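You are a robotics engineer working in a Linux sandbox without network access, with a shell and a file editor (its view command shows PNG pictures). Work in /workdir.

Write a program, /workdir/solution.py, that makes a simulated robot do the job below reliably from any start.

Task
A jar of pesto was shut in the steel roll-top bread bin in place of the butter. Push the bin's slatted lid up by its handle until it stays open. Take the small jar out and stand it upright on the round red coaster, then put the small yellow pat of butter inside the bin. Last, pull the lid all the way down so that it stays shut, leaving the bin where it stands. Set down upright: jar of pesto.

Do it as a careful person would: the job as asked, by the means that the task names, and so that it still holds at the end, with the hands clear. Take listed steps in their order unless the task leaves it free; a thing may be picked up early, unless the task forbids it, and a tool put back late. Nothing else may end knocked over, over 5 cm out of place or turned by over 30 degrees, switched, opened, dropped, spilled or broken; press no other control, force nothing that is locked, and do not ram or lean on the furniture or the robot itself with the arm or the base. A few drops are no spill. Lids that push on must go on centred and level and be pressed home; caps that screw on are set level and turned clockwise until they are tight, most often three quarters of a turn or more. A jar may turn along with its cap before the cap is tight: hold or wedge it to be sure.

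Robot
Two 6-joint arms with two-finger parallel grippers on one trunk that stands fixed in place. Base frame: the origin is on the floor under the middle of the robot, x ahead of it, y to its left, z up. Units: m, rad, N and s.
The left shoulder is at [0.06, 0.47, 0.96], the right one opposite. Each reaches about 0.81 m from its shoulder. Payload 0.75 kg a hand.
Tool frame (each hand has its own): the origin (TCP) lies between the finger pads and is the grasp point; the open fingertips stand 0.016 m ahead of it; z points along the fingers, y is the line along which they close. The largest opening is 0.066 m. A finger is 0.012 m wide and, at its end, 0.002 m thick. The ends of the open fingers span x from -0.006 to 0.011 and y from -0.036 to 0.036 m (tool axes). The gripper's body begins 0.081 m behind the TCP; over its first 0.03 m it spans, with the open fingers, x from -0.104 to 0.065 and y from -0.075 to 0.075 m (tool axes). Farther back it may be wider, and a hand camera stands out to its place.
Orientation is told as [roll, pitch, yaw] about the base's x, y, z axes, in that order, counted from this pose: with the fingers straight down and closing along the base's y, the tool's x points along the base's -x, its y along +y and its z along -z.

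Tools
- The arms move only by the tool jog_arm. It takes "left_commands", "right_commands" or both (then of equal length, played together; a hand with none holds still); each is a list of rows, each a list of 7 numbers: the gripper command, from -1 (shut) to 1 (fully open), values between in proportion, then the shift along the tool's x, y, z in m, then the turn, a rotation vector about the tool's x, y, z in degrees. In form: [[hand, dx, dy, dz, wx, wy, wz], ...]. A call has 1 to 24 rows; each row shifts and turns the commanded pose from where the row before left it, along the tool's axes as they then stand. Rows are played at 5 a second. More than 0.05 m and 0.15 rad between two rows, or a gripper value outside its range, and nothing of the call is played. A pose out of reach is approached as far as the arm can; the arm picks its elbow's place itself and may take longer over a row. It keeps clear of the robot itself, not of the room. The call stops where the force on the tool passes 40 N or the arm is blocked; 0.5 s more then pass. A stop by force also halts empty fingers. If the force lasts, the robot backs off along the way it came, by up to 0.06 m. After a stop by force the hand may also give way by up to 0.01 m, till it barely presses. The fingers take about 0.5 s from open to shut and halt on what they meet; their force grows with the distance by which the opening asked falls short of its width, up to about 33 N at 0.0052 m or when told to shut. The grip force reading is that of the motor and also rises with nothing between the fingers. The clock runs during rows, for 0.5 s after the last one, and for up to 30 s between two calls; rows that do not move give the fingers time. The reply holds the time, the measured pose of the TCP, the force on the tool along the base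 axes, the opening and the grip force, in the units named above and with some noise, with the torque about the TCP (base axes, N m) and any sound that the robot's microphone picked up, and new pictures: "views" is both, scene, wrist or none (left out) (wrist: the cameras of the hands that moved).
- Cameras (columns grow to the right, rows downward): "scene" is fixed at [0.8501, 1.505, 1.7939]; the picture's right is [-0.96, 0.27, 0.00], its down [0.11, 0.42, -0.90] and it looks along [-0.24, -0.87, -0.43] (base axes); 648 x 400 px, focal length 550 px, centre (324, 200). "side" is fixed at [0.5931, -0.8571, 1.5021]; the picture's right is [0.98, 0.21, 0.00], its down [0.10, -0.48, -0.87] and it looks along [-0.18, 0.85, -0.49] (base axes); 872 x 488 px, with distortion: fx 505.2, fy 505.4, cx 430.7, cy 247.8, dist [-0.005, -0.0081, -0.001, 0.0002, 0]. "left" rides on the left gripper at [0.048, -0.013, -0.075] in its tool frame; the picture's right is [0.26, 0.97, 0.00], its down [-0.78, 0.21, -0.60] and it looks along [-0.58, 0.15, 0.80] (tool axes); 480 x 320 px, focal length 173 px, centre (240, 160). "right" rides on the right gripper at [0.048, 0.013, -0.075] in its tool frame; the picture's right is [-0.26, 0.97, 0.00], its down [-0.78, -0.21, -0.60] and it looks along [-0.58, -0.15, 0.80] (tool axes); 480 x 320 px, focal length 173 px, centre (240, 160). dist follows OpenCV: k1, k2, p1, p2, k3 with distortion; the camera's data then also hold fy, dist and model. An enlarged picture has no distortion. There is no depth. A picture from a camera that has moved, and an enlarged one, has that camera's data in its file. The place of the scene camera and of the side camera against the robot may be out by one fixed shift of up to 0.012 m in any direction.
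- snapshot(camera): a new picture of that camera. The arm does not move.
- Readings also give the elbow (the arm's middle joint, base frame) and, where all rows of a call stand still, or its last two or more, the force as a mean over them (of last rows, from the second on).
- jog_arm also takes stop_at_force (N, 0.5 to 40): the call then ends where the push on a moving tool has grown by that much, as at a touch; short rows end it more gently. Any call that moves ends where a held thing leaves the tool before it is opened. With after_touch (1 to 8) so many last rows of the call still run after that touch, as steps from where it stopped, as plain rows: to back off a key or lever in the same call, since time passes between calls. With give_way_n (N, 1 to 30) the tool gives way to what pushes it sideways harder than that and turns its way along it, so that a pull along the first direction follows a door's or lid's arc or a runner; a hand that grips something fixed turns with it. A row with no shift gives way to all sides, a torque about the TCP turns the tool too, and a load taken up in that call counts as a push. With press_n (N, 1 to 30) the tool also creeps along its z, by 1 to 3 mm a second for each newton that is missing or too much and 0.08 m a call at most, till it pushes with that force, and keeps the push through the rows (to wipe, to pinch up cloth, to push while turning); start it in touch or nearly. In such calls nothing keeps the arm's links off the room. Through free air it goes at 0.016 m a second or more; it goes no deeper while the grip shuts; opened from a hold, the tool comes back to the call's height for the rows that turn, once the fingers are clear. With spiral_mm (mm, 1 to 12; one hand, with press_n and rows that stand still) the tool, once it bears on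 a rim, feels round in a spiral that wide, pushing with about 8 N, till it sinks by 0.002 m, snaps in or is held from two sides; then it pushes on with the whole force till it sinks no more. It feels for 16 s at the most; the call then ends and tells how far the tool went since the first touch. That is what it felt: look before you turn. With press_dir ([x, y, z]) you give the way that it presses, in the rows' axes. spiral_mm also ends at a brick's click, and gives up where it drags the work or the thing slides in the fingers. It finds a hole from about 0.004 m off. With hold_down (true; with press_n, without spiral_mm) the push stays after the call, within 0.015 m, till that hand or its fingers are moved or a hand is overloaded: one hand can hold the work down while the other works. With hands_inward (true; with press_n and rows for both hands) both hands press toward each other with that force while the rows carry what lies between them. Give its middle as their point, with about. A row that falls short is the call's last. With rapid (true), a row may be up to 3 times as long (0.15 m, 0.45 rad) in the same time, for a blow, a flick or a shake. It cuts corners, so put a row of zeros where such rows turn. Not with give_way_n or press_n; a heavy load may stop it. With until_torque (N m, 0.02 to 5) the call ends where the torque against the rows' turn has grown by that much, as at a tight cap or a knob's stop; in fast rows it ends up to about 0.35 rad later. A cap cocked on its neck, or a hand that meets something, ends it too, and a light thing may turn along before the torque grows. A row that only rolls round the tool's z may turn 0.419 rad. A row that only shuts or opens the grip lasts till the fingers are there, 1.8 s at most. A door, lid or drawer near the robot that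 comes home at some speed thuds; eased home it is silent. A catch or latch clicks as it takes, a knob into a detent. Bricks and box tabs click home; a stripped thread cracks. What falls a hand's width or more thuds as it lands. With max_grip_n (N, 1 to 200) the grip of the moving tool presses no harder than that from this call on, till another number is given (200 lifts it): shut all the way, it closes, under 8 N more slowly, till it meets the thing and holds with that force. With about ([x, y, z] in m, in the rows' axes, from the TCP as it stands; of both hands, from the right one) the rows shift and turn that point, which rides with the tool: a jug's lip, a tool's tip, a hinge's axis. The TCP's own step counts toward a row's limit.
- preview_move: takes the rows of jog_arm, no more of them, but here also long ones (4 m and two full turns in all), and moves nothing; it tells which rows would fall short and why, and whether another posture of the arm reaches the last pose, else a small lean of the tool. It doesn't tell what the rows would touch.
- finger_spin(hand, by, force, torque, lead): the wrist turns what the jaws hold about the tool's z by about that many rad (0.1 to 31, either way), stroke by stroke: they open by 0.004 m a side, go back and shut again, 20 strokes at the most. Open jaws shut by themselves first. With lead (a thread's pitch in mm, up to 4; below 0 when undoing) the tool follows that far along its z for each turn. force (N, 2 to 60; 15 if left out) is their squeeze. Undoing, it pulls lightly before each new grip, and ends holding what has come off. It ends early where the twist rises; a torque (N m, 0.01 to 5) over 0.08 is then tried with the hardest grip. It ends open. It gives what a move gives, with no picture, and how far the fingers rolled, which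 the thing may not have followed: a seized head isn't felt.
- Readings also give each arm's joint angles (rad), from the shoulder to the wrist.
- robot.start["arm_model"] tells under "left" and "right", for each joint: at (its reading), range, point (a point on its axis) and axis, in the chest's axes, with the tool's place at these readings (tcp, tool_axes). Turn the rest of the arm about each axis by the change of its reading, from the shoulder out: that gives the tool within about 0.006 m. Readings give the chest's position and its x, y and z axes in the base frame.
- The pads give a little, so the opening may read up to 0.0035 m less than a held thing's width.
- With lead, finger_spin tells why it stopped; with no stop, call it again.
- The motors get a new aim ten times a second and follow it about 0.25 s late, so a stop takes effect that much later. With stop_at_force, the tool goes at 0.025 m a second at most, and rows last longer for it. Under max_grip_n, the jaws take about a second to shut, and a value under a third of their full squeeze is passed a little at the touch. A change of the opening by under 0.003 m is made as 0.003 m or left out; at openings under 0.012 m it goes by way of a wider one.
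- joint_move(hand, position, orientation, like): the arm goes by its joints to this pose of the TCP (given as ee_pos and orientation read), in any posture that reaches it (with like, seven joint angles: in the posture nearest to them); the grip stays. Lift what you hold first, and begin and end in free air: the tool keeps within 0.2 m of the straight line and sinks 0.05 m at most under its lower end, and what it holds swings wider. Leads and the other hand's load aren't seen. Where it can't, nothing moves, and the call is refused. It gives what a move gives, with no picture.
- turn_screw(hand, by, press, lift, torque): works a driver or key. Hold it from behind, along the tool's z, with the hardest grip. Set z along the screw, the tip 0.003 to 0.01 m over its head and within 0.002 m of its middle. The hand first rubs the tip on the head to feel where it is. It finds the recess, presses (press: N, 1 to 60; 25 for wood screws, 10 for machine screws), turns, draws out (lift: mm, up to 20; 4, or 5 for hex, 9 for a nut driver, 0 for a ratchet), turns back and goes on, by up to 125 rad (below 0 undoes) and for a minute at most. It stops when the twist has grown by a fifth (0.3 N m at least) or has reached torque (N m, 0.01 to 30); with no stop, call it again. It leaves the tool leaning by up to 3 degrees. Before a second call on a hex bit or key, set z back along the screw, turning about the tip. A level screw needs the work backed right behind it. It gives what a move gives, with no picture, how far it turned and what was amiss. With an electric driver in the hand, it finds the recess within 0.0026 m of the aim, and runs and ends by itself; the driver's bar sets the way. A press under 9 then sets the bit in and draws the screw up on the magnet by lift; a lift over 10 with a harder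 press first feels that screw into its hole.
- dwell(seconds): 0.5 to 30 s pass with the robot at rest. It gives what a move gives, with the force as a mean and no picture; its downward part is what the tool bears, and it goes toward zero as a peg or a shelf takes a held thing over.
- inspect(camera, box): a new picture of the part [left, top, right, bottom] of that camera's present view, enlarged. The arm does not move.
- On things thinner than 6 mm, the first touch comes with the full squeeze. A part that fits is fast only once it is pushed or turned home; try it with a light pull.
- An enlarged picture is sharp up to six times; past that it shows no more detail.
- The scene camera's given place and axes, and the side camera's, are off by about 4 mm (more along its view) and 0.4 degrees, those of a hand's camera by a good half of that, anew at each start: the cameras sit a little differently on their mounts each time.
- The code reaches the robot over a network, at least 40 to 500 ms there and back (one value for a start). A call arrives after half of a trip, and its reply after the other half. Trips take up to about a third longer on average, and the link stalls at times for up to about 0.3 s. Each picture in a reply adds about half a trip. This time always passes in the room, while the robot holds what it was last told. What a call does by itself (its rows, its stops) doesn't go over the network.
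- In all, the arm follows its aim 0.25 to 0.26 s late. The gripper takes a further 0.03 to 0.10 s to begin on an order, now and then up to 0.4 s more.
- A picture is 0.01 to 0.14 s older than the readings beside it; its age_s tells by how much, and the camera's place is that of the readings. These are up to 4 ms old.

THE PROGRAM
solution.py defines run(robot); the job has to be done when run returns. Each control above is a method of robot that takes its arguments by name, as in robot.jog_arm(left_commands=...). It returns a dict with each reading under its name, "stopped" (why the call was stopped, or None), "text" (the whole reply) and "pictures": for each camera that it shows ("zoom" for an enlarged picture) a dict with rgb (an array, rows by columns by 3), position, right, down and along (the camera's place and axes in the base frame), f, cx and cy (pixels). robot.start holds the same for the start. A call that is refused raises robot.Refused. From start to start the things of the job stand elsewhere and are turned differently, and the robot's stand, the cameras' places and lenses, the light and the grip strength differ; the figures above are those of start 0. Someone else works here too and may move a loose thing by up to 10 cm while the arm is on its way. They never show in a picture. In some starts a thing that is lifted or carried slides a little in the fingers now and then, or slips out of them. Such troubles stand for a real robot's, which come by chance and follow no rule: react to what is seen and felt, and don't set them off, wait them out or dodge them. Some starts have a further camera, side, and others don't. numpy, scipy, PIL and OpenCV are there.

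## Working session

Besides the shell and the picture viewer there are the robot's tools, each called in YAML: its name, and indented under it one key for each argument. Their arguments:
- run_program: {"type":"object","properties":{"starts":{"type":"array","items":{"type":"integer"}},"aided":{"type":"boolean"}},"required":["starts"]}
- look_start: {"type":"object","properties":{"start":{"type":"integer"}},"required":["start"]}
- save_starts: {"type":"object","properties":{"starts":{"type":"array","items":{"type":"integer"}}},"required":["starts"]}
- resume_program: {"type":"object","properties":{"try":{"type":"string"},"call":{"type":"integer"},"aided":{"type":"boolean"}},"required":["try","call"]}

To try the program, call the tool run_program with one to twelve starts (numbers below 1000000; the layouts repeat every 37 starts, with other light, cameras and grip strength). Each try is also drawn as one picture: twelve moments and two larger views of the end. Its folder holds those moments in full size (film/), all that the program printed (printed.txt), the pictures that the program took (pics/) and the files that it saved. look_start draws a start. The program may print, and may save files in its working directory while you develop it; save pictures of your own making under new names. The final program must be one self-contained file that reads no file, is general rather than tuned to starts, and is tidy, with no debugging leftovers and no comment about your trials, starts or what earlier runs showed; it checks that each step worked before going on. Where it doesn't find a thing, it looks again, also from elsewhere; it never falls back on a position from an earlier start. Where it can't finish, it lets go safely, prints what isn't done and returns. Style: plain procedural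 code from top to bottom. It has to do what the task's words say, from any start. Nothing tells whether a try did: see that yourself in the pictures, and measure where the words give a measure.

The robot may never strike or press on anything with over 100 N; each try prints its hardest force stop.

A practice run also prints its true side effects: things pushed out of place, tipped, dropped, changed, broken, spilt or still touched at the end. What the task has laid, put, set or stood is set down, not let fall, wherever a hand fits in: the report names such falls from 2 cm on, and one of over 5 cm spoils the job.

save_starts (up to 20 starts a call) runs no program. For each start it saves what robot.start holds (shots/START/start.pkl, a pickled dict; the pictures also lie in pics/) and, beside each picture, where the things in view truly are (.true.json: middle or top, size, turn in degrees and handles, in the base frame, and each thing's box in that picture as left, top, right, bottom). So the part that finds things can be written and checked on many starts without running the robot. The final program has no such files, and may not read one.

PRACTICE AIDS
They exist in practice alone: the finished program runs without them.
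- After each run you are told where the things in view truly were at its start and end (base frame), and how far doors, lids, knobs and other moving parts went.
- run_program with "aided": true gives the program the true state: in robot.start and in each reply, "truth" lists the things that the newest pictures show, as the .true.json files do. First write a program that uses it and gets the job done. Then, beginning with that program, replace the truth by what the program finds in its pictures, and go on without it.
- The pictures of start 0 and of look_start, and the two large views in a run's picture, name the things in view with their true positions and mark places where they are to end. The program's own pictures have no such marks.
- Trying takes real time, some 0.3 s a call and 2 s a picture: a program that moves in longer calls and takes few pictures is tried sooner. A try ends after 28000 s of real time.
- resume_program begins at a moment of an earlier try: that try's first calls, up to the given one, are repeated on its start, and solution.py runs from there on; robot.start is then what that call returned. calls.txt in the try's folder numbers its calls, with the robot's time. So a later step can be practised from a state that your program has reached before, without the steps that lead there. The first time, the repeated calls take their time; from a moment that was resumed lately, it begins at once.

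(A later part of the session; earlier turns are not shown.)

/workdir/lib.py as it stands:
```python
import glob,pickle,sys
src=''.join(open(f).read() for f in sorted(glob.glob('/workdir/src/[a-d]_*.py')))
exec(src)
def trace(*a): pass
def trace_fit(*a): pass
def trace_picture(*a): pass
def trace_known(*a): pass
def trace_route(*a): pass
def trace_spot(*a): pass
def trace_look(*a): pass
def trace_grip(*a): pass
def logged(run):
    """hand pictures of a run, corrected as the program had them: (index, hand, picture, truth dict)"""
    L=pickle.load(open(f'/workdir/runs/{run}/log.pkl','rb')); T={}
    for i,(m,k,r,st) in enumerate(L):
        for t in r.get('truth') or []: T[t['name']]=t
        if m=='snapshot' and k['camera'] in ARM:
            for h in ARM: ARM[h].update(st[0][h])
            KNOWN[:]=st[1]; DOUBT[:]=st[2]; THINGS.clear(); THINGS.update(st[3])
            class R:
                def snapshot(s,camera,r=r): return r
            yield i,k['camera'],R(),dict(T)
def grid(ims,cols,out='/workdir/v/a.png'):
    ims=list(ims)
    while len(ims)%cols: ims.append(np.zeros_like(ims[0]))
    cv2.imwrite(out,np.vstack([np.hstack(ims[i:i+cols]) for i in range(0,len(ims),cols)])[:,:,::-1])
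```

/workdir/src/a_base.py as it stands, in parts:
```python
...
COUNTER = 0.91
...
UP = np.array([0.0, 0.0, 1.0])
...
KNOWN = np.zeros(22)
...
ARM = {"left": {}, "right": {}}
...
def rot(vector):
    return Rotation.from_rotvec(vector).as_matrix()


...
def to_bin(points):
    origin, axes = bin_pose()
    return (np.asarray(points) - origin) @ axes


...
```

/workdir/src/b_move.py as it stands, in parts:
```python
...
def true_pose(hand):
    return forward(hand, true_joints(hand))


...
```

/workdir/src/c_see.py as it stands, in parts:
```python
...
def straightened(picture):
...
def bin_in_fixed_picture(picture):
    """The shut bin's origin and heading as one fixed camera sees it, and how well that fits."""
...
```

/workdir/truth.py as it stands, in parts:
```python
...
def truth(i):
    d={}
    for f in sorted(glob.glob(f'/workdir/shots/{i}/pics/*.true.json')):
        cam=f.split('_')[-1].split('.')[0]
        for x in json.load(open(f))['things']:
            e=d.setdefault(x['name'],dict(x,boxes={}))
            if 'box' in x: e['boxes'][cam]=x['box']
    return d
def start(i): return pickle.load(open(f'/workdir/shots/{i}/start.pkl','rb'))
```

run_program:
  starts: [60,76,73,101,102,103,104,105,106,107,108,109]
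  aided: true

```text
start 60: the program ran to its end; ended at 270 s after 114 calls; force stops 0; side effects: none; picture: runs/016_start60/film.png
truly, at the start (base frame, m): bread bin lid middle [0.473, 0.2, 0.992], turned to -0.0 degrees (shut 0.0, open 105.0); jar of pesto middle [0.51, 0.13, 0.951], turned -90.0 degrees; cork coaster middle [0.573, -0.101, 0.912], turned 104.0 degrees; butter pat middle [0.515, -0.251, 0.917], turned 170.0 degrees; pasta roller gap dial middle [0.552, -0.661, 0.985], turned to 0.0 degrees (shut 0.0, open 120.0); pasta roller back roller middle [0.568, -0.77, 0.998], turned to 0.0 degrees (shut 0.0, open 360.0); bread bin middle [0.556, 0.2, 0.973], turned -90.0 degrees; pasta roller crank middle [0.551, -0.801, 0.998], turned to 0.0 degrees (shut 0.0, open 360.0)
truly, at the end (base frame, m): bread bin lid middle [0.472, 0.198, 0.992], turned to -0.0 degrees (shut 0.0, open 105.0); jar of pesto middle [0.561, -0.101, 0.95], turned -119.0 degrees; cork coaster middle [0.573, -0.101, 0.912], turned 104.0 degrees; butter pat middle [0.479, 0.102, 0.923], turned -159.0 degrees; pasta roller gap dial middle [0.552, -0.661, 0.985], turned to 0.0 degrees (shut 0.0, open 120.0); pasta roller back roller middle [0.568, -0.77, 0.998], turned to 0.0 degrees (shut 0.0, open 360.0); pasta roller crank middle [0.551, -0.801, 0.998], turned to 0.0 degrees (shut 0.0, open 360.0); bread bin middle [0.555, 0.199, 0.973], turned -90.0 degrees
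truly, parts that move: bread bin lid turns from 0 (shut) to 105 (open) degrees: -0 at the start, -0 to 101.7 on the way, -0 at the end; pasta roller gap dial turns from 0 (shut) to 120 (open) degrees: 0 at the start, 0 to 0 on the way, 0 at the end; pasta roller back roller turns from 0 (shut) to 360 (open) degrees: 0 at the start, 0 to 0 on the way, 0 at the end; pasta roller crank turns from 0 (shut) to 360 (open) degrees: 0 at the start, 0 to 0 on the way, 0 at the end; spring scale needle turns from 0 (shut) to 320 (open) degrees: -0 at the start, -0 to -0 on the way, -0 at the end; nut cracker lever turns from 0 (shut) to 80 (open) degrees: -0 at the start, -0 to -0 on the way, -0 at the end; baking top drawer slides from 0 (shut) to 377 (open) mm: 0 at the start, 0 to 0 on the way, 0 at the end; spring scale pan slides from -2 (shut) to 22 (open) mm: -0 at the start, -0 to -0 on the way, -0 at the end
Done: the jar stands on the coaster, the butter is in the bin and the lid is shut.

start 76: the program ran to its end; ended at 284 s after 116 calls; force stops 0; side effects: none; picture: runs/016_start76/film.png
truly, at the start (base frame, m): bread bin lid middle [0.523, 0.15, 0.992], turned to -0.0 degrees (shut 0.0, open 105.0); jar of pesto middle [0.56, 0.08, 0.951], turned -90.0 degrees; cork coaster middle [0.637, -0.154, 0.912], turned -110.0 degrees; butter pat middle [0.543, -0.2, 0.917], turned -26.0 degrees; pasta roller gap dial middle [0.602, -0.711, 0.985], turned to 0.0 degrees (shut 0.0, open 120.0)
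truly, at the end (base frame, m): bread bin lid middle [0.525, 0.151, 0.992], turned to -0.0 degrees (shut 0.0, open 105.0); jar of pesto middle [0.637, -0.154, 0.95], turned -41.0 degrees; cork coaster middle [0.637, -0.154, 0.912], turned -110.0 degrees; butter pat middle [0.53, 0.058, 0.923], turned -73.0 degrees; pasta roller gap dial middle [0.602, -0.711, 0.985], turned to 0.0 degrees (shut 0.0, open 120.0)
truly, parts that move: bread bin lid turns from 0 (shut) to 105 (open) degrees: -0 at the start, -0 to 102.4 on the way, -0 at the end; pasta roller gap dial turns from 0 (shut) to 120 (open) degrees: 0 at the start, 0 to 0 on the way, 0 at the end; nut cracker lever turns from 0 (shut) to 80 (open) degrees: -0 at the start, -0 to -0 on the way, -0 at the end; spring scale pan slides from -2 (shut) to 22 (open) mm: -0 at the start, -0 to -0 on the way, -0 at the end; baking top drawer slides from 0 (shut) to 377 (open) mm: 0 at the start, 0 to 0 on the way, 0 at the end; nut cracker ram slides from 0 (shut) to 35 (open) mm: -0 at the start, -0 to -0 on the way, -0 at the end; baking second drawer slides from 0 (shut) to 377 (open) mm: 0 at the start, 0 to 0 on the way, 0 at the end; salad spinner crank turns from 0 (shut) to 360 (open) degrees: -0 at the start, -0 to -0 on the way, -0 at the end
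[88] !no pick
Done: the jar stands on the coaster, the butter is in the bin and the lid is shut.

start 73: the program ran to its end; ended at 261 s after 125 calls; force stops 0; side effects: none; picture: runs/016_start73/film.png
truly, at the start (base frame, m): bread bin lid middle [0.523, 0.1, 0.992], turned to -0.0 degrees (shut 0.0, open 105.0); jar of pesto middle [0.56, 0.03, 0.951], turned -90.0 degrees; cork coaster middle [0.561, -0.231, 0.912], turned 142.0 degrees; butter pat middle [0.665, -0.222, 0.917], turned -172.0 degrees
truly, at the end (base frame, m): bread bin lid middle [0.524, 0.1, 0.992], turned to -0.0 degrees (shut 0.0, open 105.0); jar of pesto middle [0.559, -0.244, 0.95], turned -54.0 degrees; cork coaster middle [0.561, -0.231, 0.912], turned 142.0 degrees; butter pat middle [0.554, 0.044, 0.923], turned -150.0 degrees
truly, parts that move: bread bin lid turns from 0 (shut) to 105 (open) degrees: -0 at the start, -0 to 102.9 on the way, -0 at the end; spring scale needle turns from 0 (shut) to 320 (open) degrees: -0 at the start, -0 to -0 on the way, -0 at the end; nut cracker lever turns from 0 (shut) to 80 (open) degrees: -0 at the start, -0 to -0 on the way, -0 at the end; spring scale pan slides from -2 (shut) to 22 (open) mm: -0 at the start, -0 to -0 on the way, -0 at the end; baking top drawer slides from 0 (shut) to 377 (open) mm: 0 at the start, 0 to 0 on the way, 0 at the end; nut cracker ram slides from 0 (shut) to 35 (open) mm: -0 at the start, -0 to -0 on the way, -0 at the end; baking second drawer slides from 0 (shut) to 377 (open) mm: 0 at the start, 0 to 0 on the way, 0 at the end; salad spinner lid turns from 0 (shut) to 100 (open) degrees: -0 at the start, -0 to -0 on the way, -0 at the end
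Done: the jar stands on the coaster, the butter is in the bin and the lid is shut.

start 101: the program ran to its end; ended at 212 s after 100 calls; force stops 0; side effects: none; picture: runs/016_start101/film.png
truly, at the start (base frame, m): bread bin lid middle [0.471, 0.157, 0.992], turned to -0.0 degrees (shut 0.0, open 105.0); jar of pesto middle [0.512, 0.089, 0.951], turned -86.0 degrees; cork coaster middle [0.498, -0.129, 0.912], turned -1.0 degrees; butter pat middle [0.574, -0.323, 0.917], turned 37.0 degrees; pasta roller gap dial middle [0.552, -0.711, 0.985], turned to 0.0 degrees (shut 0.0, open 120.0)
truly, at the end (base frame, m): bread bin lid middle [0.472, 0.156, 0.992], turned to -0.0 degrees (shut 0.0, open 105.0); jar of pesto middle [0.496, -0.142, 0.95], turned -43.0 degrees; cork coaster middle [0.498, -0.129, 0.912], turned -1.0 degrees; butter pat middle [0.497, 0.061, 0.923], turned 20.0 degrees; pasta roller gap dial middle [0.552, -0.711, 0.985], turned to 0.0 degrees (shut 0.0, open 120.0)
truly, parts that move: bread bin lid turns from 0 (shut) to 105 (open) degrees: -0 at the start, -0 to 102.3 on the way, -0 at the end; pasta roller gap dial turns from 0 (shut) to 120 (open) degrees: 0 at the start, 0 to 0 on the way, 0 at the end; baking top drawer slides from 0 (shut) to 377 (open) mm: 0 at the start, 0 to 0 on the way, 0 at the end; spring scale pan slides from -2 (shut) to 22 (open) mm: -0 at the start, -0 to -0 on the way, -0 at the end; nut cracker ram slides from 0 (shut) to 35 (open) mm: -0 at the start, -0 to -0 on the way, -0 at the end; baking second drawer slides from 0 (shut) to 377 (open) mm: 0 at the start, 0 to 0 on the way, 0 at the end; nut cracker lever turns from 0 (shut) to 80 (open) degrees: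 -0 at the start, -0 to -0 on the way, -0 at the end; salad spinner crank turns from 0 (shut) to 360 (open) degrees: -0 at the start, -0 to -0 on the way, -0 at the end
Done: the jar stands on the coaster, the butter is in the bin and the lid is shut.

start 102: the program ran to its end; ended at 216 s after 102 calls; force stops 0; side effects: none; picture: runs/016_start102/film.png
truly, at the start (base frame, m): bread bin lid middle [0.473, 0.05, 0.992], turned to -0.0 degrees (shut 0.0, open 105.0); jar of pesto middle [0.51, -0.02, 0.951], turned -90.0 degrees; cork coaster middle [0.582, -0.213, 0.912], turned 154.0 degrees; butter pat middle [0.48, -0.456, 0.917], turned -162.0 degrees
truly, at the end (base frame, m): bread bin lid middle [0.475, 0.049, 0.992], turned to -0.0 degrees (shut 0.0, open 105.0); jar of pesto middle [0.577, -0.224, 0.95], turned -51.0 degrees; cork coaster middle [0.582, -0.213, 0.912], turned 154.0 degrees; butter pat middle [0.494, -0.014, 0.923], turned -159.0 degrees
truly, parts that move: bread bin lid turns from 0 (shut) to 105 (open) degrees: -0 at the start, -0 to 102.6 on the way, -0 at the end; nut cracker lever turns from 0 (shut) to 80 (open) degrees: -0 at the start, -0 to -0 on the way, -0 at the end; baking top drawer slides from 0 (shut) to 377 (open) mm: 0 at the start, 0 to 0 on the way, 0 at the end; spring scale pan slides from -2 (shut) to 22 (open) mm: -0 at the start, -0 to -0 on the way, -0 at the end; nut cracker ram slides from 0 (shut) to 35 (open) mm: -0 at the start, -0 to -0 on the way, -0 at the end; baking second drawer slides from 0 (shut) to 377 (open) mm: 0 at the start, 0 to 0 on the way, 0 at the end; salad spinner lid turns from 0 (shut) to 100 (open) degrees: -0 at the start, -0 to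 -0 on the way, -0 at the end; salad spinner basket turns from 0 (shut) to 360 (open) degrees: 0 at the start, 0 to 0 on the way, 0 at the end
Done: the jar stands on the coaster, the butter is in the bin and the lid is shut.

start 103: the program ran to its end; ended at 277 s after 112 calls; force stops 0; side effects: none; picture: runs/016_start103/film.png
truly, at the start (base frame, m): bread bin lid middle [0.473, 0.25, 0.992], turned to -0.0 degrees (shut 0.0, open 105.0); jar of pesto middle [0.51, 0.18, 0.951], turned -90.0 degrees; cork coaster middle [0.485, -0.051, 0.912], turned 24.0 degrees; butter pat middle [0.467, -0.142, 0.917], turned 74.0 degrees; pasta roller gap dial middle [0.552, -0.611, 0.985], turned to 0.0 degrees (shut 0.0, open 120.0); pasta roller back roller middle [0.568, -0.72, 0.998], turned to 0.0 degrees (shut 0.0, open 360.0); pasta roller crank middle [0.551, -0.751, 0.998], turned to 0.0 degrees (shut 0.0, open 360.0); bread bin middle [0.556, 0.25, 0.973], turned -90.0 degrees
truly, at the end (base frame, m): bread bin lid middle [0.472, 0.248, 0.992], turned to -0.0 degrees (shut 0.0, open 105.0); jar of pesto middle [0.485, -0.051, 0.95], turned -109.0 degrees; cork coaster middle [0.486, -0.051, 0.912], turned 24.0 degrees; butter pat middle [0.501, 0.176, 0.923], turned 84.0 degrees; pasta roller gap dial middle [0.552, -0.611, 0.985], turned to 0.0 degrees (shut 0.0, open 120.0); pasta roller back roller middle [0.568, -0.72, 0.998], turned to 0.0 degrees (shut 0.0, open 360.0); pasta roller crank middle [0.551, -0.751, 0.998], turned to 0.0 degrees (shut 0.0, open 360.0); bread bin middle [0.555, 0.248, 0.973], turned -90.0 degrees
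truly, parts that move: bread bin lid turns from 0 (shut) to 105 (open) degrees: -0 at the start, -0 to 103.6 on the way, -0 at the end; pasta roller gap dial turns from 0 (shut) to 120 (open) degrees: 0 at the start, 0 to 0 on the way, 0 at the end; pasta roller back roller turns from 0 (shut) to 360 (open) degrees: 0 at the start, 0 to 0 on the way, 0 at the end; pasta roller crank turns from 0 (shut) to 360 (open) degrees: 0 at the start, 0 to 0 on the way, 0 at the end; spring scale needle turns from 0 (shut) to 320 (open) degrees: -0 at the start, -0 to -0 on the way, -0 at the end; baking top drawer slides from 0 (shut) to 377 (open) mm: 0 at the start, 0 to 0 on the way, 0 at the end; spring scale pan slides from -2 (shut) to 22 (open) mm: -0 at the start, -0 to -0 on the way, -0 at the end; nut cracker ram slides from 0 (shut) to 35 (open) mm: -0 at the start, -0 to -0 on the way, -0 at the end
Done: the jar stands on the coaster, the butter is in the bin and the lid is shut.

start 104: the program ran to its end; ended at 307 s after 131 calls; force stops 0; side effects: none; picture: runs/016_start104/film.png
truly, at the start (base frame, m): bread bin lid middle [0.448, 0.14, 0.992], turned to -0.0 degrees (shut 0.0, open 105.0); jar of pesto middle [0.494, 0.076, 0.951], turned -82.0 degrees; cork coaster middle [0.628, -0.13, 0.912], turned -164.0 degrees; butter pat middle [0.522, -0.211, 0.917], turned 116.0 degrees; pasta roller gap dial middle [0.552, -0.711, 0.985], turned to 0.0 degrees (shut 0.0, open 120.0)
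truly, at the end (base frame, m): bread bin lid middle [0.448, 0.14, 0.992], turned to -0.0 degrees (shut 0.0, open 105.0); jar of pesto middle [0.626, -0.13, 0.95], turned -70.0 degrees; cork coaster middle [0.629, -0.129, 0.912], turned -164.0 degrees; butter pat middle [0.476, 0.08, 0.923], turned 116.0 degrees; pasta roller gap dial middle [0.552, -0.711, 0.985], turned to 0.0 degrees (shut 0.0, open 120.0)
truly, parts that move: bread bin lid turns from 0 (shut) to 105 (open) degrees: -0 at the start, -0 to 102.9 on the way, -0 at the end; pasta roller gap dial turns from 0 (shut) to 120 (open) degrees: 0 at the start, 0 to 0 on the way, 0 at the end; spring scale needle turns from 0 (shut) to 320 (open) degrees: -0 at the start, -0 to -0 on the way, -0 at the end; baking top drawer slides from 0 (shut) to 377 (open) mm: 0 at the start, 0 to 0 on the way, 0 at the end; spring scale pan slides from -2 (shut) to 22 (open) mm: -0 at the start, -0 to -0 on the way, -0 at the end; nut cracker lever turns from 0 (shut) to 80 (open) degrees: -0 at the start, -0 to -0 on the way, -0 at the end; nut cracker ram slides from 0 (shut) to 35 (open) mm: -0 at the start, -0 to -0 on the way, -0 at the end; salad spinner crank turns from 0 (shut) to 360 (open) degrees: -0 at the start, -0 to -0 on the way, -0 at the end
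[88] !no pick
Done: the jar stands on the coaster, the butter is in the bin and the lid is shut.

start 105: the program ran to its end; ended at 224 s after 105 calls; force stops 0; side effects: none; picture: runs/016_start105/film.png
truly, at the start (base frame, m): bread bin lid middle [0.473, 0.05, 0.992], turned to -0.0 degrees (shut 0.0, open 105.0); cork coaster middle [0.661, -0.229, 0.912], turned -93.0 degrees; butter pat middle [0.573, -0.238, 0.917], turned -27.0 degrees
truly, at the end (base frame, m): bread bin lid middle [0.473, 0.048, 0.992], turned to -0.0 degrees (shut 0.0, open 105.0); jar of pesto middle [0.661, -0.226, 0.95], turned -51.0 degrees; cork coaster middle [0.661, -0.229, 0.912], turned -93.0 degrees; butter pat middle [0.498, -0.004, 0.923], turned -75.0 degrees
truly, parts that move: bread bin lid turns from 0 (shut) to 105 (open) degrees: -0 at the start, -0 to 102.8 on the way, -0 at the end; spring scale needle turns from 0 (shut) to 320 (open) degrees: -0 at the start, -0 to -0 on the way, -0 at the end; nut cracker lever turns from 0 (shut) to 80 (open) degrees: -0 at the start, -0 to -0 on the way, -0 at the end; baking top drawer slides from 0 (shut) to 377 (open) mm: 0 at the start, 0 to 0 on the way, 0 at the end; spring scale pan slides from -2 (shut) to 22 (open) mm: -0 at the start, -0 to -0 on the way, -0 at the end; nut cracker ram slides from 0 (shut) to 35 (open) mm: -0 at the start, -0 to -0 on the way, -0 at the end; baking second drawer slides from 0 (shut) to 377 (open) mm: 0 at the start, 0 to 0 on the way, 0 at the end; salad spinner lid turns from 0 (shut) to 100 (open) degrees: -0 at the start, -0 to -0 on the way, -0 at the end
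[122] !no pick
Done: the jar stands on the coaster, the butter is in the bin and the lid is shut.

start 106: the program ran to its end; ended at 300 s after 120 calls; force stops 0; side effects: none; picture: runs/016_start106/film.png
truly, at the start (base frame, m): bread bin lid middle [0.473, 0.25, 0.992], turned to -0.0 degrees (shut 0.0, open 105.0); jar of pesto middle [0.51, 0.18, 0.951], turned -90.0 degrees; cork coaster middle [0.499, 0.0, 0.912], turned -95.0 degrees; butter pat middle [0.571, -0.293, 0.917], turned -37.0 degrees; pasta roller gap dial middle [0.552, -0.611, 0.985], turned to 0.0 degrees (shut 0.0, open 120.0); pasta roller back roller middle [0.568, -0.72, 0.998], turned to 0.0 degrees (shut 0.0, open 360.0); pasta roller crank middle [0.551, -0.751, 0.998], turned to 0.0 degrees (shut 0.0, open 360.0); bread bin middle [0.556, 0.25, 0.973], turned -90.0 degrees
truly, at the end (base frame, m): bread bin lid middle [0.475, 0.249, 0.992], turned to -0.0 degrees (shut 0.0, open 105.0); jar of pesto middle [0.494, -0.001, 0.95], turned -73.0 degrees; cork coaster middle [0.499, 0.0, 0.912], turned -95.0 degrees; butter pat middle [0.499, 0.179, 0.923], turned -43.0 degrees; pasta roller gap dial middle [0.552, -0.611, 0.985], turned to 0.0 degrees (shut 0.0, open 120.0); pasta roller back roller middle [0.568, -0.72, 0.998], turned to 0.0 degrees (shut 0.0, open 360.0); pasta roller crank middle [0.551, -0.751, 0.998], turned to 0.0 degrees (shut 0.0, open 360.0); bread bin middle [0.558, 0.249, 0.973], turned -90.0 degrees
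truly, parts that move: bread bin lid turns from 0 (shut) to 105 (open) degrees: -0 at the start, -0 to 103.2 on the way, -0 at the end; pasta roller gap dial turns from 0 (shut) to 120 (open) degrees: 0 at the start, 0 to 0 on the way, 0 at the end; pasta roller back roller turns from 0 (shut) to 360 (open) degrees: 0 at the start, 0 to 0 on the way, 0 at the end; pasta roller crank turns from 0 (shut) to 360 (open) degrees: 0 at the start, 0 to 0 on the way, 0 at the end; spring scale needle turns from 0 (shut) to 320 (open) degrees: -0 at the start, -0 to -0 on the way, -0 at the end; baking top drawer slides from 0 (shut) to 377 (open) mm: 0 at the start, 0 to 0 on the way, 0 at the end; spring scale pan slides from -2 (shut) to 22 (open) mm: -0 at the start, -0 to -0 on the way, -0 at the end; nut cracker ram slides from 0 (shut) to 35 (open) mm: -0 at the start, -0 to -0 on the way, -0 at the end
Done: the jar stands on the coaster, the butter is in the bin and the lid is shut.

start 107: the program ran to its end; ended at 217 s after 100 calls; force stops 0; side effects: none; picture: runs/016_start107/film.png
truly, at the start (base frame, m): bread bin lid middle [0.473, 0.05, 0.992], turned to -0.0 degrees (shut 0.0, open 105.0); jar of pesto middle [0.51, -0.02, 0.951], turned -90.0 degrees; cork coaster middle [0.602, -0.228, 0.912], turned 108.0 degrees; butter pat middle [0.616, -0.366, 0.917], turned 75.0 degrees
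truly, at the end (base frame, m): bread bin lid middle [0.474, 0.048, 0.992], turned to 0.2 degrees (shut 0.0, open 105.0); jar of pesto middle [0.599, -0.229, 0.95], turned -50.0 degrees; cork coaster middle [0.602, -0.228, 0.912], turned 108.0 degrees; butter pat middle [0.503, 0.009, 0.923], turned 118.0 degrees
truly, parts that move: bread bin lid turns from 0 (shut) to 105 (open) degrees: -0 at the start, -0 to 103.7 on the way, 0.2 at the end; spring scale needle turns from 0 (shut) to 320 (open) degrees: -0 at the start, -0 to -0 on the way, -0 at the end; nut cracker lever turns from 0 (shut) to 80 (open) degrees: -0 at the start, -0 to -0 on the way, -0 at the end; baking top drawer slides from 0 (shut) to 377 (open) mm: 0 at the start, 0 to 0 on the way, 0 at the end; spring scale pan slides from -2 (shut) to 22 (open) mm: -0 at the start, -0 to -0 on the way, -0 at the end; nut cracker ram slides from 0 (shut) to 35 (open) mm: -0 at the start, -0 to -0 on the way, -0 at the end; baking second drawer slides from 0 (shut) to 377 (open) mm: 0 at the start, 0 to 0 on the way, 0 at the end; salad spinner lid turns from 0 (shut) to 100 (open) degrees: -0 at the start, -0 to -0 on the way, -0 at the end
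Done: the jar stands on the coaster, the butter is in the bin and the lid is shut.

start 108: the program ran to its end; ended at 252 s after 100 calls; force stops 0; side effects: none; picture: runs/016_start108/film.png
truly, at the start (base frame, m): bread bin lid middle [0.473, 0.15, 0.992], turned to -0.0 degrees (shut 0.0, open 105.0); jar of pesto middle [0.51, 0.08, 0.951], turned -90.0 degrees; cork coaster middle [0.624, -0.16, 0.912], turned -107.0 degrees; butter pat middle [0.572, -0.284, 0.917], turned 4.0 degrees; pasta roller gap dial middle [0.552, -0.711, 0.985], turned to 0.0 degrees (shut 0.0, open 120.0)
truly, at the end (base frame, m): bread bin lid middle [0.474, 0.149, 0.992], turned to -0.0 degrees (shut 0.0, open 105.0); jar of pesto middle [0.621, -0.167, 0.95], turned -53.0 degrees; cork coaster middle [0.624, -0.16, 0.912], turned -107.0 degrees; butter pat middle [0.488, 0.088, 0.923], turned 25.0 degrees; pasta roller gap dial middle [0.552, -0.711, 0.985], turned to 0.0 degrees (shut 0.0, open 120.0)
truly, parts that move: bread bin lid turns from 0 (shut) to 105 (open) degrees: -0 at the start, -0 to 103 on the way, -0 at the end; pasta roller gap dial turns from 0 (shut) to 120 (open) degrees: 0 at the start, 0 to 0 on the way, 0 at the end; spring scale needle turns from 0 (shut) to 320 (open) degrees: -0 at the start, -0 to -0 on the way, -0 at the end; nut cracker lever turns from 0 (shut) to 80 (open) degrees: -0 at the start, -0 to -0 on the way, -0 at the end; baking top drawer slides from 0 (shut) to 377 (open) mm: 0 at the start, 0 to 0 on the way, 0 at the end; spring scale pan slides from -2 (shut) to 22 (open) mm: -0 at the start, -0 to -0 on the way, -0 at the end; nut cracker ram slides from 0 (shut) to 35 (open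) mm: -0 at the start, -0 to -0 on the way, -0 at the end; baking second drawer slides from 0 (shut) to 377 (open) mm: 0 at the start, 0 to 0 on the way, 0 at the end
Done: the jar stands on the coaster, the butter is in the bin and the lid is shut.

start 109: the program ran to its end; ended at 230 s after 99 calls; force stops 0; side effects: none; picture: runs/016_start109/film.png
truly, at the start (base frame, m): bread bin lid middle [0.473, 0.15, 0.992], turned to -0.0 degrees (shut 0.0, open 105.0); jar of pesto middle [0.51, 0.08, 0.951], turned -90.0 degrees; cork coaster middle [0.59, -0.189, 0.912], turned 8.0 degrees; butter pat middle [0.499, -0.307, 0.917], turned -84.0 degrees; bread bin top [0.555, 0.15, 0.916], turned -90.0 degrees
truly, at the end (base frame, m): bread bin lid middle [0.473, 0.15, 0.992], turned to -0.0 degrees (shut 0.0, open 105.0); jar of pesto middle [0.583, -0.188, 0.95], turned -112.0 degrees; cork coaster middle [0.59, -0.189, 0.912], turned 8.0 degrees; butter pat middle [0.49, 0.094, 0.923], turned -62.0 degrees; bread bin top [0.554, 0.15, 0.916], turned -90.0 degrees
truly, parts that move: bread bin lid turns from 0 (shut) to 105 (open) degrees: -0 at the start, -0 to 103 on the way, -0 at the end; nut cracker lever turns from 0 (shut) to 80 (open) degrees: -0 at the start, -0 to -0 on the way, -0 at the end; spring scale pan slides from -2 (shut) to 22 (open) mm: -0 at the start, -0 to -0 on the way, -0 at the end; baking top drawer slides from 0 (shut) to 377 (open) mm: 0 at the start, 0 to 0 on the way, 0 at the end; nut cracker ram slides from 0 (shut) to 35 (open) mm: -0 at the start, -0 to -0 on the way, -0 at the end; baking second drawer slides from 0 (shut) to 377 (open) mm: 0 at the start, 0 to 0 on the way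, 0 at the end; salad spinner crank turns from 0 (shut) to 360 (open) degrees: -0 at the start, -0 to -0 on the way, -0 at the end; salad spinner lid turns from 0 (shut) to 100 (open) degrees: -0 at the start, -0 to -0 on the way, -0 at the end
Done: the jar stands on the coaster, the butter is in the bin and the lid is shut.
```

```bash
cd /workdir && cat > c26.py <<'E'
# in-hand slide and placement errors
from lib import *
for run in sorted(sum((glob.glob('runs/'+a+'*') for a in sys.argv[1:]),[])):
    L=pickle.load(open(run+'/log.pkl','rb')); legs=[]; cur=None; T={}
    for i,(m,k,r,st) in enumerate(L[:-1]):
        for t in r.get('truth') or []: T[t['name']]=t
        st2=L[i+1][3]
        if st is None: continue
        ld=[h for h in ARM if len(st[0][h]['load'])]
        if ld:
            h=ld[0]; name='jar of pesto' if len(st[0][h]['load'])>8 else 'butter pat'
            for hh in ARM: ARM[hh].update(st2[0][hh])
            KNOWN[:]=st2[1]
            t=[t for t in r.get('truth') or [] if t['name']==name]
            if cur is None: cur=[name[:3],h[0],[]]; legs.append(cur)
            if t:
                p,A=true_pose(h); Lid=T['bread bin lid']; ax=rot(UP*np.arctan2(-Lid['axis'][0],Lid['axis'][1]))
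                tb=(np.array(t[0]['centre'])-np.r_[Lid['pivot'][:2],COUNTER])@ax
                d=(tb-to_bin(p))*1000
                cur[2].append((d,t[0].get('tilt'),r[h+'_opening'],tb[2]))
        else: cur=None
    J,Cs=T['jar of pesto'],T['cork coaster']
    print(run[5:],'off',np.round((np.array(J['centre'])-Cs['centre'])[:2]*1000).astype(int),' | '.join('%s %s %s>%s tilt %d'%(n,h,np.round(D[0][0]).astype(int),np.round(D[-1][0]).astype(int),D[-1][1]) for n,h,D in legs if D))
E
OMP_NUM_THREADS=1 python3 c26.py 016; grep "look" runs/016_start73/trace.txt | cut -c1-200; grep "leg\|no pick" runs/016_start73/trace.txt
```

```text
016_start101 off [ -2 -13] jar r [-3 -5 -9]>[  1 -10  -7] tilt 1 | but r [  6  -1 -15]>[ 11  -1 -17] tilt 2
016_start102 off [ -5 -11] jar r [-9 -4 -7]>[ -9 -15 -10] tilt 1 | but r [-10  -7 -16]>[ -3  -3 -15] tilt 0
016_start103 off [-1  0] jar l [ -1   1 -10]>[ -3   1 -10] tilt 0 | but r [ -2 -11 -15]>[ -5  -2 -20] tilt 0 | but l [  1  -1 -14]>[  2   1 -14] tilt 1
016_start104 off [-3 -1] jar l [ -3   0 -10]>[-4  0 -9] tilt 0 | jar r [ -5   2 -10]>[ -5   1 -13] tilt 0 | but r [ -5   1 -17]>[ -3   3 -16] tilt 6
016_start105 off [0 3] jar r [ 0  3 -9]>[ -3   8 -12] tilt 0 | but r [ -6   3 -14]>[ -5   2 -13] tilt 2
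016_start106 off [-5 -1] jar l [ -6   1 -10]>[-6 -1 -9] tilt 0 | but r [  3  -3 -14]>[  5   2 -13] tilt 16 | but l [ -2  -2 -16]>[ -2  -3 -16] tilt 0
016_start107 off [-3 -1] jar r [ -3   1 -10]>[ 0  0 -9] tilt 0 | but r [  8   0 -16]>[  5   4 -18] tilt 0
016_start108 off [-3 -7] jar r [-7 -1 -8]>[-4 -8 -8] tilt 0 | but r [ -1   0 -16]>[  4   2 -18] tilt 0
016_start109 off [-7  1] jar r [-4 -1 -9]>[-2 -1 -8] tilt 0 | but r [  0  -1 -15]>[  1   0 -16] tilt 0
016_start60 off [-12   0] jar l [-2  0 -9]>[ -1   0 -10] tilt 1 | jar r [ -6  -1 -10]>[-11  -2 -11] tilt 0 | but r [ -7   1 -15]>[ -2   0 -14] tilt 7
016_start73 off [ -2 -13] but r [ -1  -8 -15]>[ -4 -10 -14] tilt 4 | jar r [ -4  -6 -10]>[ -2 -14  -9] tilt 2 | but r [ -1  -8 -15]>[  8  -2 -20] tilt 5
016_start76 off [0 0] jar l [ -8  -3 -10]>[-7 -2 -9] tilt 0 | jar r [ -3   2 -11]>[ -4  -1 -13] tilt 1 | but r [ -6  -3 -15]>[ -4   3 -12] tilt 8
[70] look 29 right jar 0.88 d0.42 z-1 [-0.05  -0.074] [-2 -4] | butter 0.94 d0.39 z-0 [ 0.05  -0.321] [-3  0] | coaster 0.99 d0.31 z1 [-0.052 -0.329] [-1  0] |
[73] look 31 right jar 0.88 d0.26 z-0 [-0.053 -0.07 ] [-5  0] | butter 0.54 d0.33 z-0 [ 0.05  -0.318] [-3  3] |
[80] look 34 right butter 0.95 d0.17 z-0 [ 0.056 -0.314] [3 8] |
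[81] look 36 right butter 0.94 d0.16 z-0 [ 0.056 -0.313] [3 8] |
[113] look 55 right butter 0.90 d0.25 z-0 [-0.036 -0.51 ] [0 7] | coaster 0.60 d0.30 z0 [-0.053 -0.327] [-2  2] |
[118] look 57 right butter 0.93 d0.28 z-3 [-0.033 -0.513] [3 4] | coaster 0.99 d0.26 z-1 [-0.053 -0.327] [-2  3] |
[124] look 59 right jar 0.89 d0.17 z4 [-0.042 -0.062] [6 7] |
[125] look 61 right jar 0.94 d0.16 z3 [-0.043 -0.063] [5 7] |
[158] look 78 right jar 0.95 d0.25 z-3 [-0.054 -0.339] [-1  3] | butter 0.95 d0.29 z-4 [-0.033 -0.514] [3 4] | coaster 0.61 d0.26 z0 [-0.054 -0.327] [-2  3] |
[161] look 80 right jar 0.92 d0.30 z-2 [-0.053 -0.339] [0 4] | butter 0.92 d0.26 z-1 [-0.036 -0.511] [0 7] | coaster 0.44 d0.31 z1 [-0.053 -0.327] [-2  2] |
[165] look 83 right jar 0.28 d0.27 z-1 [-0.008 -0.704] [  45 -362] | butter 0.93 d0.17 z-1 [-0.033 -0.509] [4 9] | coaster 0.45 d0.24 z-0 [-0.051 -0.325] [1 5] |
[204] look 106 right butter 0.95 d0.25 z-0 [-0.06  -0.054] [-4  1] |
[207] look 108 right jar 0.96 d0.26 z-2 [-0.056 -0.34 ] [-3  2] | butter 0.87 d0.42 z-1 [-0.061 -0.062] [-6 -6] | coaster 0.49 d0.26 z-0 [-0.054 -0.327] [-3  2] |
[73] !leg butter right 0.1 [ 6. 52.] [ 4. 58.] [-0.029 -0.509]
[118] !leg jar right 0.3 [16. 32.] [54. 32.] [-0.053 -0.326]
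[161] !leg butter right 0.4 [ 3. 54.] [30. 41.] [-0.061 -0.052]
```

```bash
cd /workdir && cat > c27.py <<'E'
# bin displacement by call, and true clearance of load to wall
from lib import *
for run in sorted(sum((glob.glob('runs/'+a+'*') for a in sys.argv[1:]),[])):
    L=pickle.load(open(run+'/log.pkl','rb')); last=None; ev=[]; co=None; mins=[]
    for i,(m,k,r,st) in enumerate(L):
        for t in r.get('truth') or []:
            if t['name']=='bread bin lid':
                cur=np.r_[t['pivot'][:2],np.arctan2(-t['axis'][0],t['axis'][1])*.2]
                if last is not None and np.abs(cur-last).max()>0.0014: ev.append('%ds%s lid%.0f %s'%(r['time_s'],' LOAD' if any(len(a['load']) for a in st[0].values()) else '',t['now'],np.round((cur-last)*1000).astype(int)))
                last=cur
    print(run[5:],'side' if 'side' in L[0][2]['pictures'] else '----',ev)
E
OMP_NUM_THREADS=1 python3 c27.py 016 014
```

```text
014_start48 side ['42s lid89 [1 0 2]']
014_start49 side ['37s lid45 [ 1 -1  2]', '208s lid54 [-2  1 -2]']
014_start51 side ['39s lid90 [0 0 2]', '186s lid1 [ 0  0 -2]']
014_start60 side []
014_start73 side ['39s lid90 [1 0 2]', '248s lid1 [ 0  0 -2]']
014_start75 side ['39s lid46 [ 1 -1  2]']
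014_start76 side ['40s lid90 [1 0 2]']
014_start79 side ['38s lid90 [ 1 -1  2]', '272s lid54 [ 0  0 -2]', '276s lid12 [0 0 2]', '279s lid1 [ 0  0 -2]']
014_start82 side ['187s lid101 [0 0 2]', '274s lid12 [ 0  0 -2]']
014_start85 side ['36s lid46 [ 0 -1  2]']
014_start93 side []
014_start97 side ['43s lid90 [ 1 -1  2]', '295s lid54 [ 0  0 -2]']
016_start101 side ['34s lid46 [ 1 -1  2]']
016_start102 side ['37s lid89 [0 0 2]', '196s lid0 [ 0  1 -2]']
016_start103 side ['35s lid46 [ 0 -2  2]']
016_start104 side []
016_start105 side ['35s lid45 [ 0 -1  2]']
016_start106 side ['41s lid90 [1 0 2]']
016_start107 side ['192s lid13 [ 2 -1  2]']
016_start108 side ['44s lid89 [ 1 -1  2]']
016_start109 side ['37s lid46 [ 1 -1  2]', '208s lid-0 [-1  1 -2]']
016_start60 side ['39s lid89 [ 1 -1  2]']
016_start73 side ['40s lid90 [ 0 -1  2]', '236s lid11 [ 0  1 -2]']
016_start76 side ['39s lid90 [1 0 2]', '259s lid11 [-1  1 -2]', '263s lid-0 [ 0  1 -2]', '265s lid-0 [2 0 2]']
```

```bash
cd /workdir && ls shots | wc -l; ls shots | tr '\n' ' '; python3 - <<'E'
import pickle,glob
no=[];yes=0
for f in glob.glob('/workdir/shots/*/start.pkl'):
    s=pickle.load(open(f,'rb'))
    if 'side' in s['pictures']: yes+=1
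    else: no.append(f.split('/')[-2])
print('with',yes,'without',no)
E
cat truth.py
```

```text
40
0 1 10 11 12 13 14 15 16 17 18 19 2 20 21 22 23 24 25 26 27 28 29 3 30 31 32 33 34 35 36 37 38 39 4 5 6 7 8 9 with 40 without []
import pickle, json, glob
def truth(i):
    d={}
    for f in sorted(glob.glob(f'/workdir/shots/{i}/pics/*.true.json')):
        cam=f.split('_')[-1].split('.')[0]
        for x in json.load(open(f))['things']:
            e=d.setdefault(x['name'],dict(x,boxes={}))
            if 'box' in x: e['boxes'][cam]=x['box']
    return d
def start(i): return pickle.load(open(f'/workdir/shots/{i}/start.pkl','rb'))
```

save_starts:
  starts: [900001,900002,900003,900004,900005,900006,900007,900008,900009,900010,900011,900012,900013,900014,900015,900016,900017,900018,900019,900020]

```text
shots/900001: start.pkl, pics/000_scene.true.json, pics/000_right.true.json, pics/000_left.true.json, pics/000_side.true.json
shots/900002: start.pkl, pics/000_scene.true.json, pics/000_right.true.json, pics/000_left.true.json, pics/000_side.true.json
shots/900003: start.pkl, pics/000_scene.true.json, pics/000_right.true.json, pics/000_left.true.json, pics/000_side.true.json
shots/900004: start.pkl, pics/000_scene.true.json, pics/000_right.true.json, pics/000_left.true.json, pics/000_side.true.json
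shots/900005: start.pkl, pics/000_scene.true.json, pics/000_right.true.json, pics/000_left.true.json, pics/000_side.true.json
shots/900006: start.pkl, pics/000_scene.true.json, pics/000_right.true.json, pics/000_left.true.json, pics/000_side.true.json
shots/900007: start.pkl, pics/000_scene.true.json, pics/000_right.true.json, pics/000_left.true.json, pics/000_side.true.json
shots/900008: start.pkl, pics/000_scene.true.json, pics/000_right.true.json, pics/000_left.true.json, pics/000_side.true.json
shots/900009: start.pkl, pics/000_scene.true.json, pics/000_right.true.json, pics/000_left.true.json, pics/000_side.true.json
shots/900010: start.pkl, pics/000_scene.true.json, pics/000_right.true.json, pics/000_left.true.json, pics/000_side.true.json
shots/900011: start.pkl, pics/000_scene.true.json, pics/000_right.true.json, pics/000_left.true.json, pics/000_side.true.json
shots/900012: start.pkl, pics/000_scene.true.json, pics/000_right.true.json, pics/000_left.true.json, pics/000_side.true.json
shots/900013: start.pkl, pics/000_scene.true.json, pics/000_right.true.json, pics/000_left.true.json, pics/000_side.true.json
shots/900014: start.pkl, pics/000_scene.true.json, pics/000_right.true.json, pics/000_left.true.json, pics/000_side.true.json
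shots/900015: start.pkl, pics/000_scene.true.json, pics/000_right.true.json, pics/000_left.true.json, pics/000_side.true.json
shots/900016: start.pkl, pics/000_scene.true.json, pics/000_right.true.json, pics/000_left.true.json, pics/000_side.true.json
shots/900017: start.pkl, pics/000_scene.true.json, pics/000_right.true.json, pics/000_left.true.json, pics/000_side.true.json
shots/900018: start.pkl, pics/000_scene.true.json, pics/000_right.true.json, pics/000_left.true.json, pics/000_side.true.json
shots/900019: start.pkl, pics/000_scene.true.json, pics/000_right.true.json, pics/000_left.true.json, pics/000_side.true.json
shots/900020: start.pkl, pics/000_scene.true.json, pics/000_right.true.json, pics/000_left.true.json, pics/000_side.true.json
```

```bash
cd /workdir && cat > c28.py <<'E'
# bin from each fixed camera alone
from lib import *
from truth import *
for i in sys.argv[1:]:
    s=start(i); L=truth(i)['bread bin lid']; t=np.r_[L['pivot'][:2],np.arctan2(-L['axis'][0],L['axis'][1])]; o=[]
    for c in ('scene','side'):
        p,f=bin_in_fixed_picture(straightened(s['pictures'][c])); e=p-t
        o.append('%s fit %.2f err %4.0f %4.0f %5.1f'%(c,f,e[0]*1000,e[1]*1000,np.degrees(e[2])))
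    print(i,np.round(t,2),*o,np.round(s['pictures']['scene']['position'],2),flush=True)
E
export OMP_NUM_THREADS=1; (timeout 560 python3 c28.py $(seq 900001 900020) $(seq 0 9) > /tmp/a) & timeout 560 python3 c28.py $(seq 10 39) > /tmp/b; wait; cat /tmp/a /tmp/b
```

```text
900001 [0.55 0.02 0.08] scene fit 0.35 err  -11  -14  -0.6 side fit 0.26 err  -28  -47  -2.3 [-0.2  -0.44  1.71]
900002 [ 0.56  0.15 -0.  ] scene fit 0.46 err   -1    5  -0.4 side fit 0.36 err    1   -4   0.1 [ 0.   -0.45  1.87]
900003 [0.54 0.05 0.07] scene fit 0.50 err    5    8   0.2 side fit 0.37 err   -1  -24  -0.5 [0.71 0.65 1.71]
900004 [0.55 0.06 0.03] scene fit 0.36 err  -12   -3   0.2 side fit 0.44 err   -7    5  -0.1 [ 0.02 -0.54  1.78]
900005 [ 0.56  0.2  -0.  ] scene fit 0.39 err  -13    9  -0.4 side fit 0.27 err   11   17  -0.0 [-0.17  0.49  1.67]
900006 [ 0.56  0.15 -0.  ] scene fit 0.46 err   -1    7  -0.0 side fit 0.30 err  -33  -17  -1.2 [ 0.7  -0.62  1.75]
900007 [ 0.56  0.2  -0.  ] scene fit 0.46 err   -7    0  -0.4 side fit 0.40 err    3  -17   0.3 [-0.07  0.39  1.82]
900008 [ 0.56  0.05 -0.  ] scene fit 0.44 err   -4   -2  -0.4 side fit 0.26 err    9   15  -0.4 [ 0.64 -0.49  1.88]
900009 [ 0.56  0.05 -0.  ] scene fit 0.51 err    6    5  -0.5 side fit 0.45 err   -3   -7   0.3 [ 0.8  -0.62  1.7 ]
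900010 [ 0.55  0.05 -0.1 ] scene fit 0.43 err   -1   -6   0.0 side fit 0.43 err    2   -8  -0.1 [-0.12 -0.51  1.71]
900011 [ 0.56  0.2  -0.  ] scene fit 0.40 err   -8    9   0.4 side fit 0.36 err    1  -17   1.0 [0.15 0.49 1.88]
900012 [ 0.56  0.15 -0.  ] scene fit 0.37 err  -10    9  -0.3 side fit 0.31 err   -1  -38   0.4 [0.79 1.06 1.76]
900013 [ 0.53  0.13 -0.03] scene fit 0.43 err    4   13   0.1 side fit 0.39 err   -6   -2  -0.1 [0.91 1.07 1.6 ]
900014 [ 0.56  0.15 -0.  ] scene fit 0.42 err  -14   -4   0.6 side fit 0.35 err   -6  -26   0.2 [-0.14  0.53  1.72]
900015 [0.56 0.16 0.06] scene fit 0.43 err    2    3   0.1 side fit 0.31 err    0  -39  -0.2 [-0.02  0.43  1.83]
900016 [ 0.56  0.05 -0.  ] scene fit 0.43 err  -10  -23  -1.0 side fit 0.34 err    6  -22  -0.4 [-0.48 -0.62  1.89]
900017 [ 0.56  0.25 -0.  ] scene fit 0.47 err    3   -3  -0.3 side fit 0.41 err  -13   12  -0.4 [0.92 1.22 2.15]
900018 [0.53 0.15 0.14] scene fit 0.47 err    1    1   0.3 side fit 0.45 err   -7    1   0.2 [-0.    0.4   1.86]
900019 [ 0.56  0.05 -0.  ] scene fit 0.40 err    7  -11  -0.4 side fit 0.34 err    0   -7  -0.1 [ 0.93 -0.71  1.43]
900020 [ 0.56  0.25 -0.  ] scene fit 0.30 err    0    6  -0.1 side fit 0.39 err  -13  -35  -1.0 [0.77 0.63 1.69]
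0 [ 0.61  0.1  -0.  ] scene fit 0.37 err   12   21   0.7 side fit 0.45 err   -5    3   0.2 [0.85 1.5  1.79]
1 [ 0.61  0.2  -0.  ] scene fit 0.30 err   -9   11  -0.2 side fit 0.38 err    1   -8   0.5 [0.08 0.63 1.71]
2 [ 0.61  0.15 -0.  ] scene fit 0.38 err  -11    8   0.2 side fit 0.32 err   11  -12   0.5 [-0.06  0.52  1.72]
3 [ 0.61  0.2  -0.  ] scene fit 0.47 err    8    4  -0.2 side fit 0.34 err   -9    7   1.3 [0.94 0.96 1.83]
4 [ 0.56  0.05 -0.  ] scene fit 0.36 err    6  -28  -0.8 side fit 0.45 err   -4   -1  -0.0 [ 0.4  -0.79  1.62]
5 [ 0.61  0.15 -0.  ] scene fit 0.40 err  -10    5   0.4 side fit 0.35 err    7  -13  -0.4 [-0.01  0.53  1.75]
6 [ 0.54  0.03 -0.04] scene fit 0.39 err    4    3   0.6 side fit 0.33 err  -19  -26  -1.5 [0.82 0.51 1.81]
7 [ 0.56  0.05 -0.  ] scene fit 0.39 err   -8   -8   0.3 side fit 0.30 err    1  -15   1.0 [ 0.35 -0.61  1.85]
8 [ 0.59  0.14 -0.17] scene fit 0.44 err   10   -8   0.1 side fit 0.36 err    5  -18   0.4 [ 0.85 -0.48  1.81]
9 [0.54 0.17 0.03] scene fit 0.38 err   -2   10   0.6 side fit 0.39 err   -3    0   0.7 [-0.16  0.52  1.68]
10 [ 0.56  0.05 -0.  ] scene fit 0.42 err   -2   -8   0.1 side fit 0.37 err    5  -14   0.8 [ 0.05 -0.5   1.82]
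11 [ 0.56  0.2  -0.  ] scene fit 0.31 err  -10    7  -0.8 side fit 0.44 err   -2    0   0.2 [-0.15  0.56  1.62]
12 [0.54 0.16 0.09] scene fit 0.42 err  -12   -1  -0.3 side fit 0.26 err   -5  -18   0.4 [0.77 0.61 1.7 ]
13 [0.55 0.02 0.08] scene fit 0.44 err    1    6  -0.2 side fit 0.43 err   -2  -14  -0.1 [0.81 0.42 1.87]
14 [ 0.56  0.15 -0.  ] scene fit 0.37 err  -16   13   0.6 side fit 0.34 err  -28  -48  -0.9 [-0.03  0.6   1.74]
15 [0.54 0.05 0.07] scene fit 0.38 err    6  -12  -0.4 side fit 0.44 err   -1    6  -0.2 [ 0.7  -0.75  1.57]
16 [0.55 0.06 0.03] scene fit 0.39 err  -13   -9  -0.1 side fit 0.38 err   -1  -19  -0.1 [-0.12 -0.55  1.66]
17 [ 0.56  0.2  -0.  ] scene fit 0.44 err   12    8   0.3 side fit 0.31 err    1  -35   0.2 [0.82 1.   1.79]
18 [ 0.56  0.15 -0.  ] scene fit 0.41 err  -10   13  -0.5 side fit 0.46 err   -5    1  -0.2 [0.04 0.44 1.86]
19 [ 0.56  0.2  -0.  ] scene fit 0.39 err   -6   17   0.5 side fit 0.31 err  -21  -32   0.4 [-0.03  0.59  2.18]
20 [ 0.56  0.05 -0.  ] scene fit 0.41 err   -6   -5   0.1 side fit 0.38 err    4  -14   0.7 [-0.1  -0.44  1.77]
21 [ 0.56  0.05 -0.  ] scene fit 0.41 err   -1   -4  -0.1 side fit 0.40 err   -6    1   0.2 [-0.08 -0.63  2.13]
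22 [ 0.55  0.05 -0.1 ] scene fit 0.40 err    2  -14  -0.4 side fit 0.33 err  -11  -14  -0.7 [ 0.81 -0.75  1.46]
23 [ 0.56  0.2  -0.  ] scene fit 0.35 err   -3  -32  -0.2 side fit 0.36 err   -3   -5  -0.4 [ 0.82 -0.68  1.6 ]
24 [ 0.56  0.15 -0.  ] scene fit 0.46 err   -0   -1  -0.3 side fit 0.35 err    3  -21   0.8 [-0.06 -0.47  1.81]
25 [ 0.53  0.13 -0.03] scene fit 0.41 err   15   14   0.2 side fit 0.29 err    9    8   0.0 [1.02 1.09 2.24]
26 [ 0.56  0.15 -0.  ] scene fit 0.38 err   -1  -11  -0.5 side fit 0.36 err   -0  -15   0.0 [-0.02  0.59  1.76]
27 [0.56 0.16 0.06] scene fit 0.47 err   14    1   0.6 side fit 0.38 err   -4   -1   0.4 [0.92 0.71 2.05]
28 [ 0.56  0.05 -0.  ] scene fit 0.49 err   -1   10   0.4 side fit 0.47 err    3    4  -0.3 [ 0.59 -0.52  1.93]
29 [ 0.56  0.25 -0.  ] scene fit 0.43 err  -12    5  -0.2 side fit 0.35 err   -4    8   0.0 [-0.07  0.32  1.86]
30 [0.53 0.15 0.14] scene fit 0.39 err  -18    7  -0.3 side fit 0.37 err    3  -25   0.2 [0.01 0.45 1.84]
31 [ 0.56  0.05 -0.  ] scene fit 0.48 err    3    9  -0.0 side fit 0.30 err   -2  -26   0.7 [ 0.6  -0.63  1.78]
32 [ 0.56  0.25 -0.  ] scene fit 0.29 err   11    4   0.2 side fit 0.42 err    1    1   0.1 [0.8  0.46 1.82]
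33 [ 0.56  0.05 -0.  ] scene fit 0.44 err   -2    7   0.1 side fit 0.46 err    3   -7  -0.4 [ 0.97 -1.04  2.33]
34 [ 0.56  0.15 -0.  ] scene fit 0.39 err   12   11   0.6 side fit 0.31 err   -2  -30   0.4 [0.87 0.92 1.88]
35 [ 0.56  0.15 -0.  ] scene fit 0.39 err   -1    1   0.3 side fit 0.35 err   11   13   0.2 [ 0.79 -0.57  1.74]
36 [ 0.61  0.1  -0.  ] scene fit 0.35 err  -11   13  -0.2 side fit 0.41 err    6  -16  -0.0 [-0.06  0.6   1.64]
37 [ 0.61  0.1  -0.  ] scene fit 0.42 err   -3   17   0.5 side fit 0.40 err   -7  -13   0.0 [0.86 1.01 1.84]
38 [ 0.61  0.2  -0.  ] scene fit 0.44 err    4  -12   0.5 side fit 0.42 err   -2  -20   0.1 [ 0.85 -0.5   1.81]
39 [ 0.61  0.15 -0.  ] scene fit 0.48 err   -3   -4   0.3 side fit 0.39 err   -9    4  -0.1 [ 0.85 -0.69  1.61]
```

```bash
cd /workdir && cat runs/01[346]_*/trace.txt | grep route | sed 's/.*gap \([0-9]*\) (ends \([0-9]*\) \([0-9]*\)) elbow \([0-9.]*\) wrist \([0-9.]*\) roll \([0-9.]*\)/\1 \2 \3 \4 \5 \6/' | python3 -c "
import sys,numpy as np
X=np.loadtxt(sys.stdin); print(len(X)); print('gap pct',np.percentile(X[:,0],[0,1,5,25]))
print(X[X[:,0]<12]); print('elbow',np.sort(X[:,3])[:6],'wrist',np.sort(X[:,4])[:6],'roll',np.sort(X[:,5])[-6:])"; grep -h "move.* [123] " runs/016_*/trace.txt | wc -l;  grep -h "move.* [23] " runs/016_*/trace.txt; grep -h "!leg" runs/01[46]_*/trace.txt | awk '$5>2.5'
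```

```text
11
[186] move right 2 [ 1.6 -0.2  1.4]ValueError: could not convert string to float: '[0]'

The above exception was the direct cause of the following exception:

Traceback (most recent call last):
  File "<string>", line 3, in <module>
    X=np.loadtxt(sys.stdin); print(len(X)); print('gap pct',np.percentile(X[:,0],[0,1,5,25]))
ValueError: could not convert string '[0]' to float64 at row 0, column 1.
```

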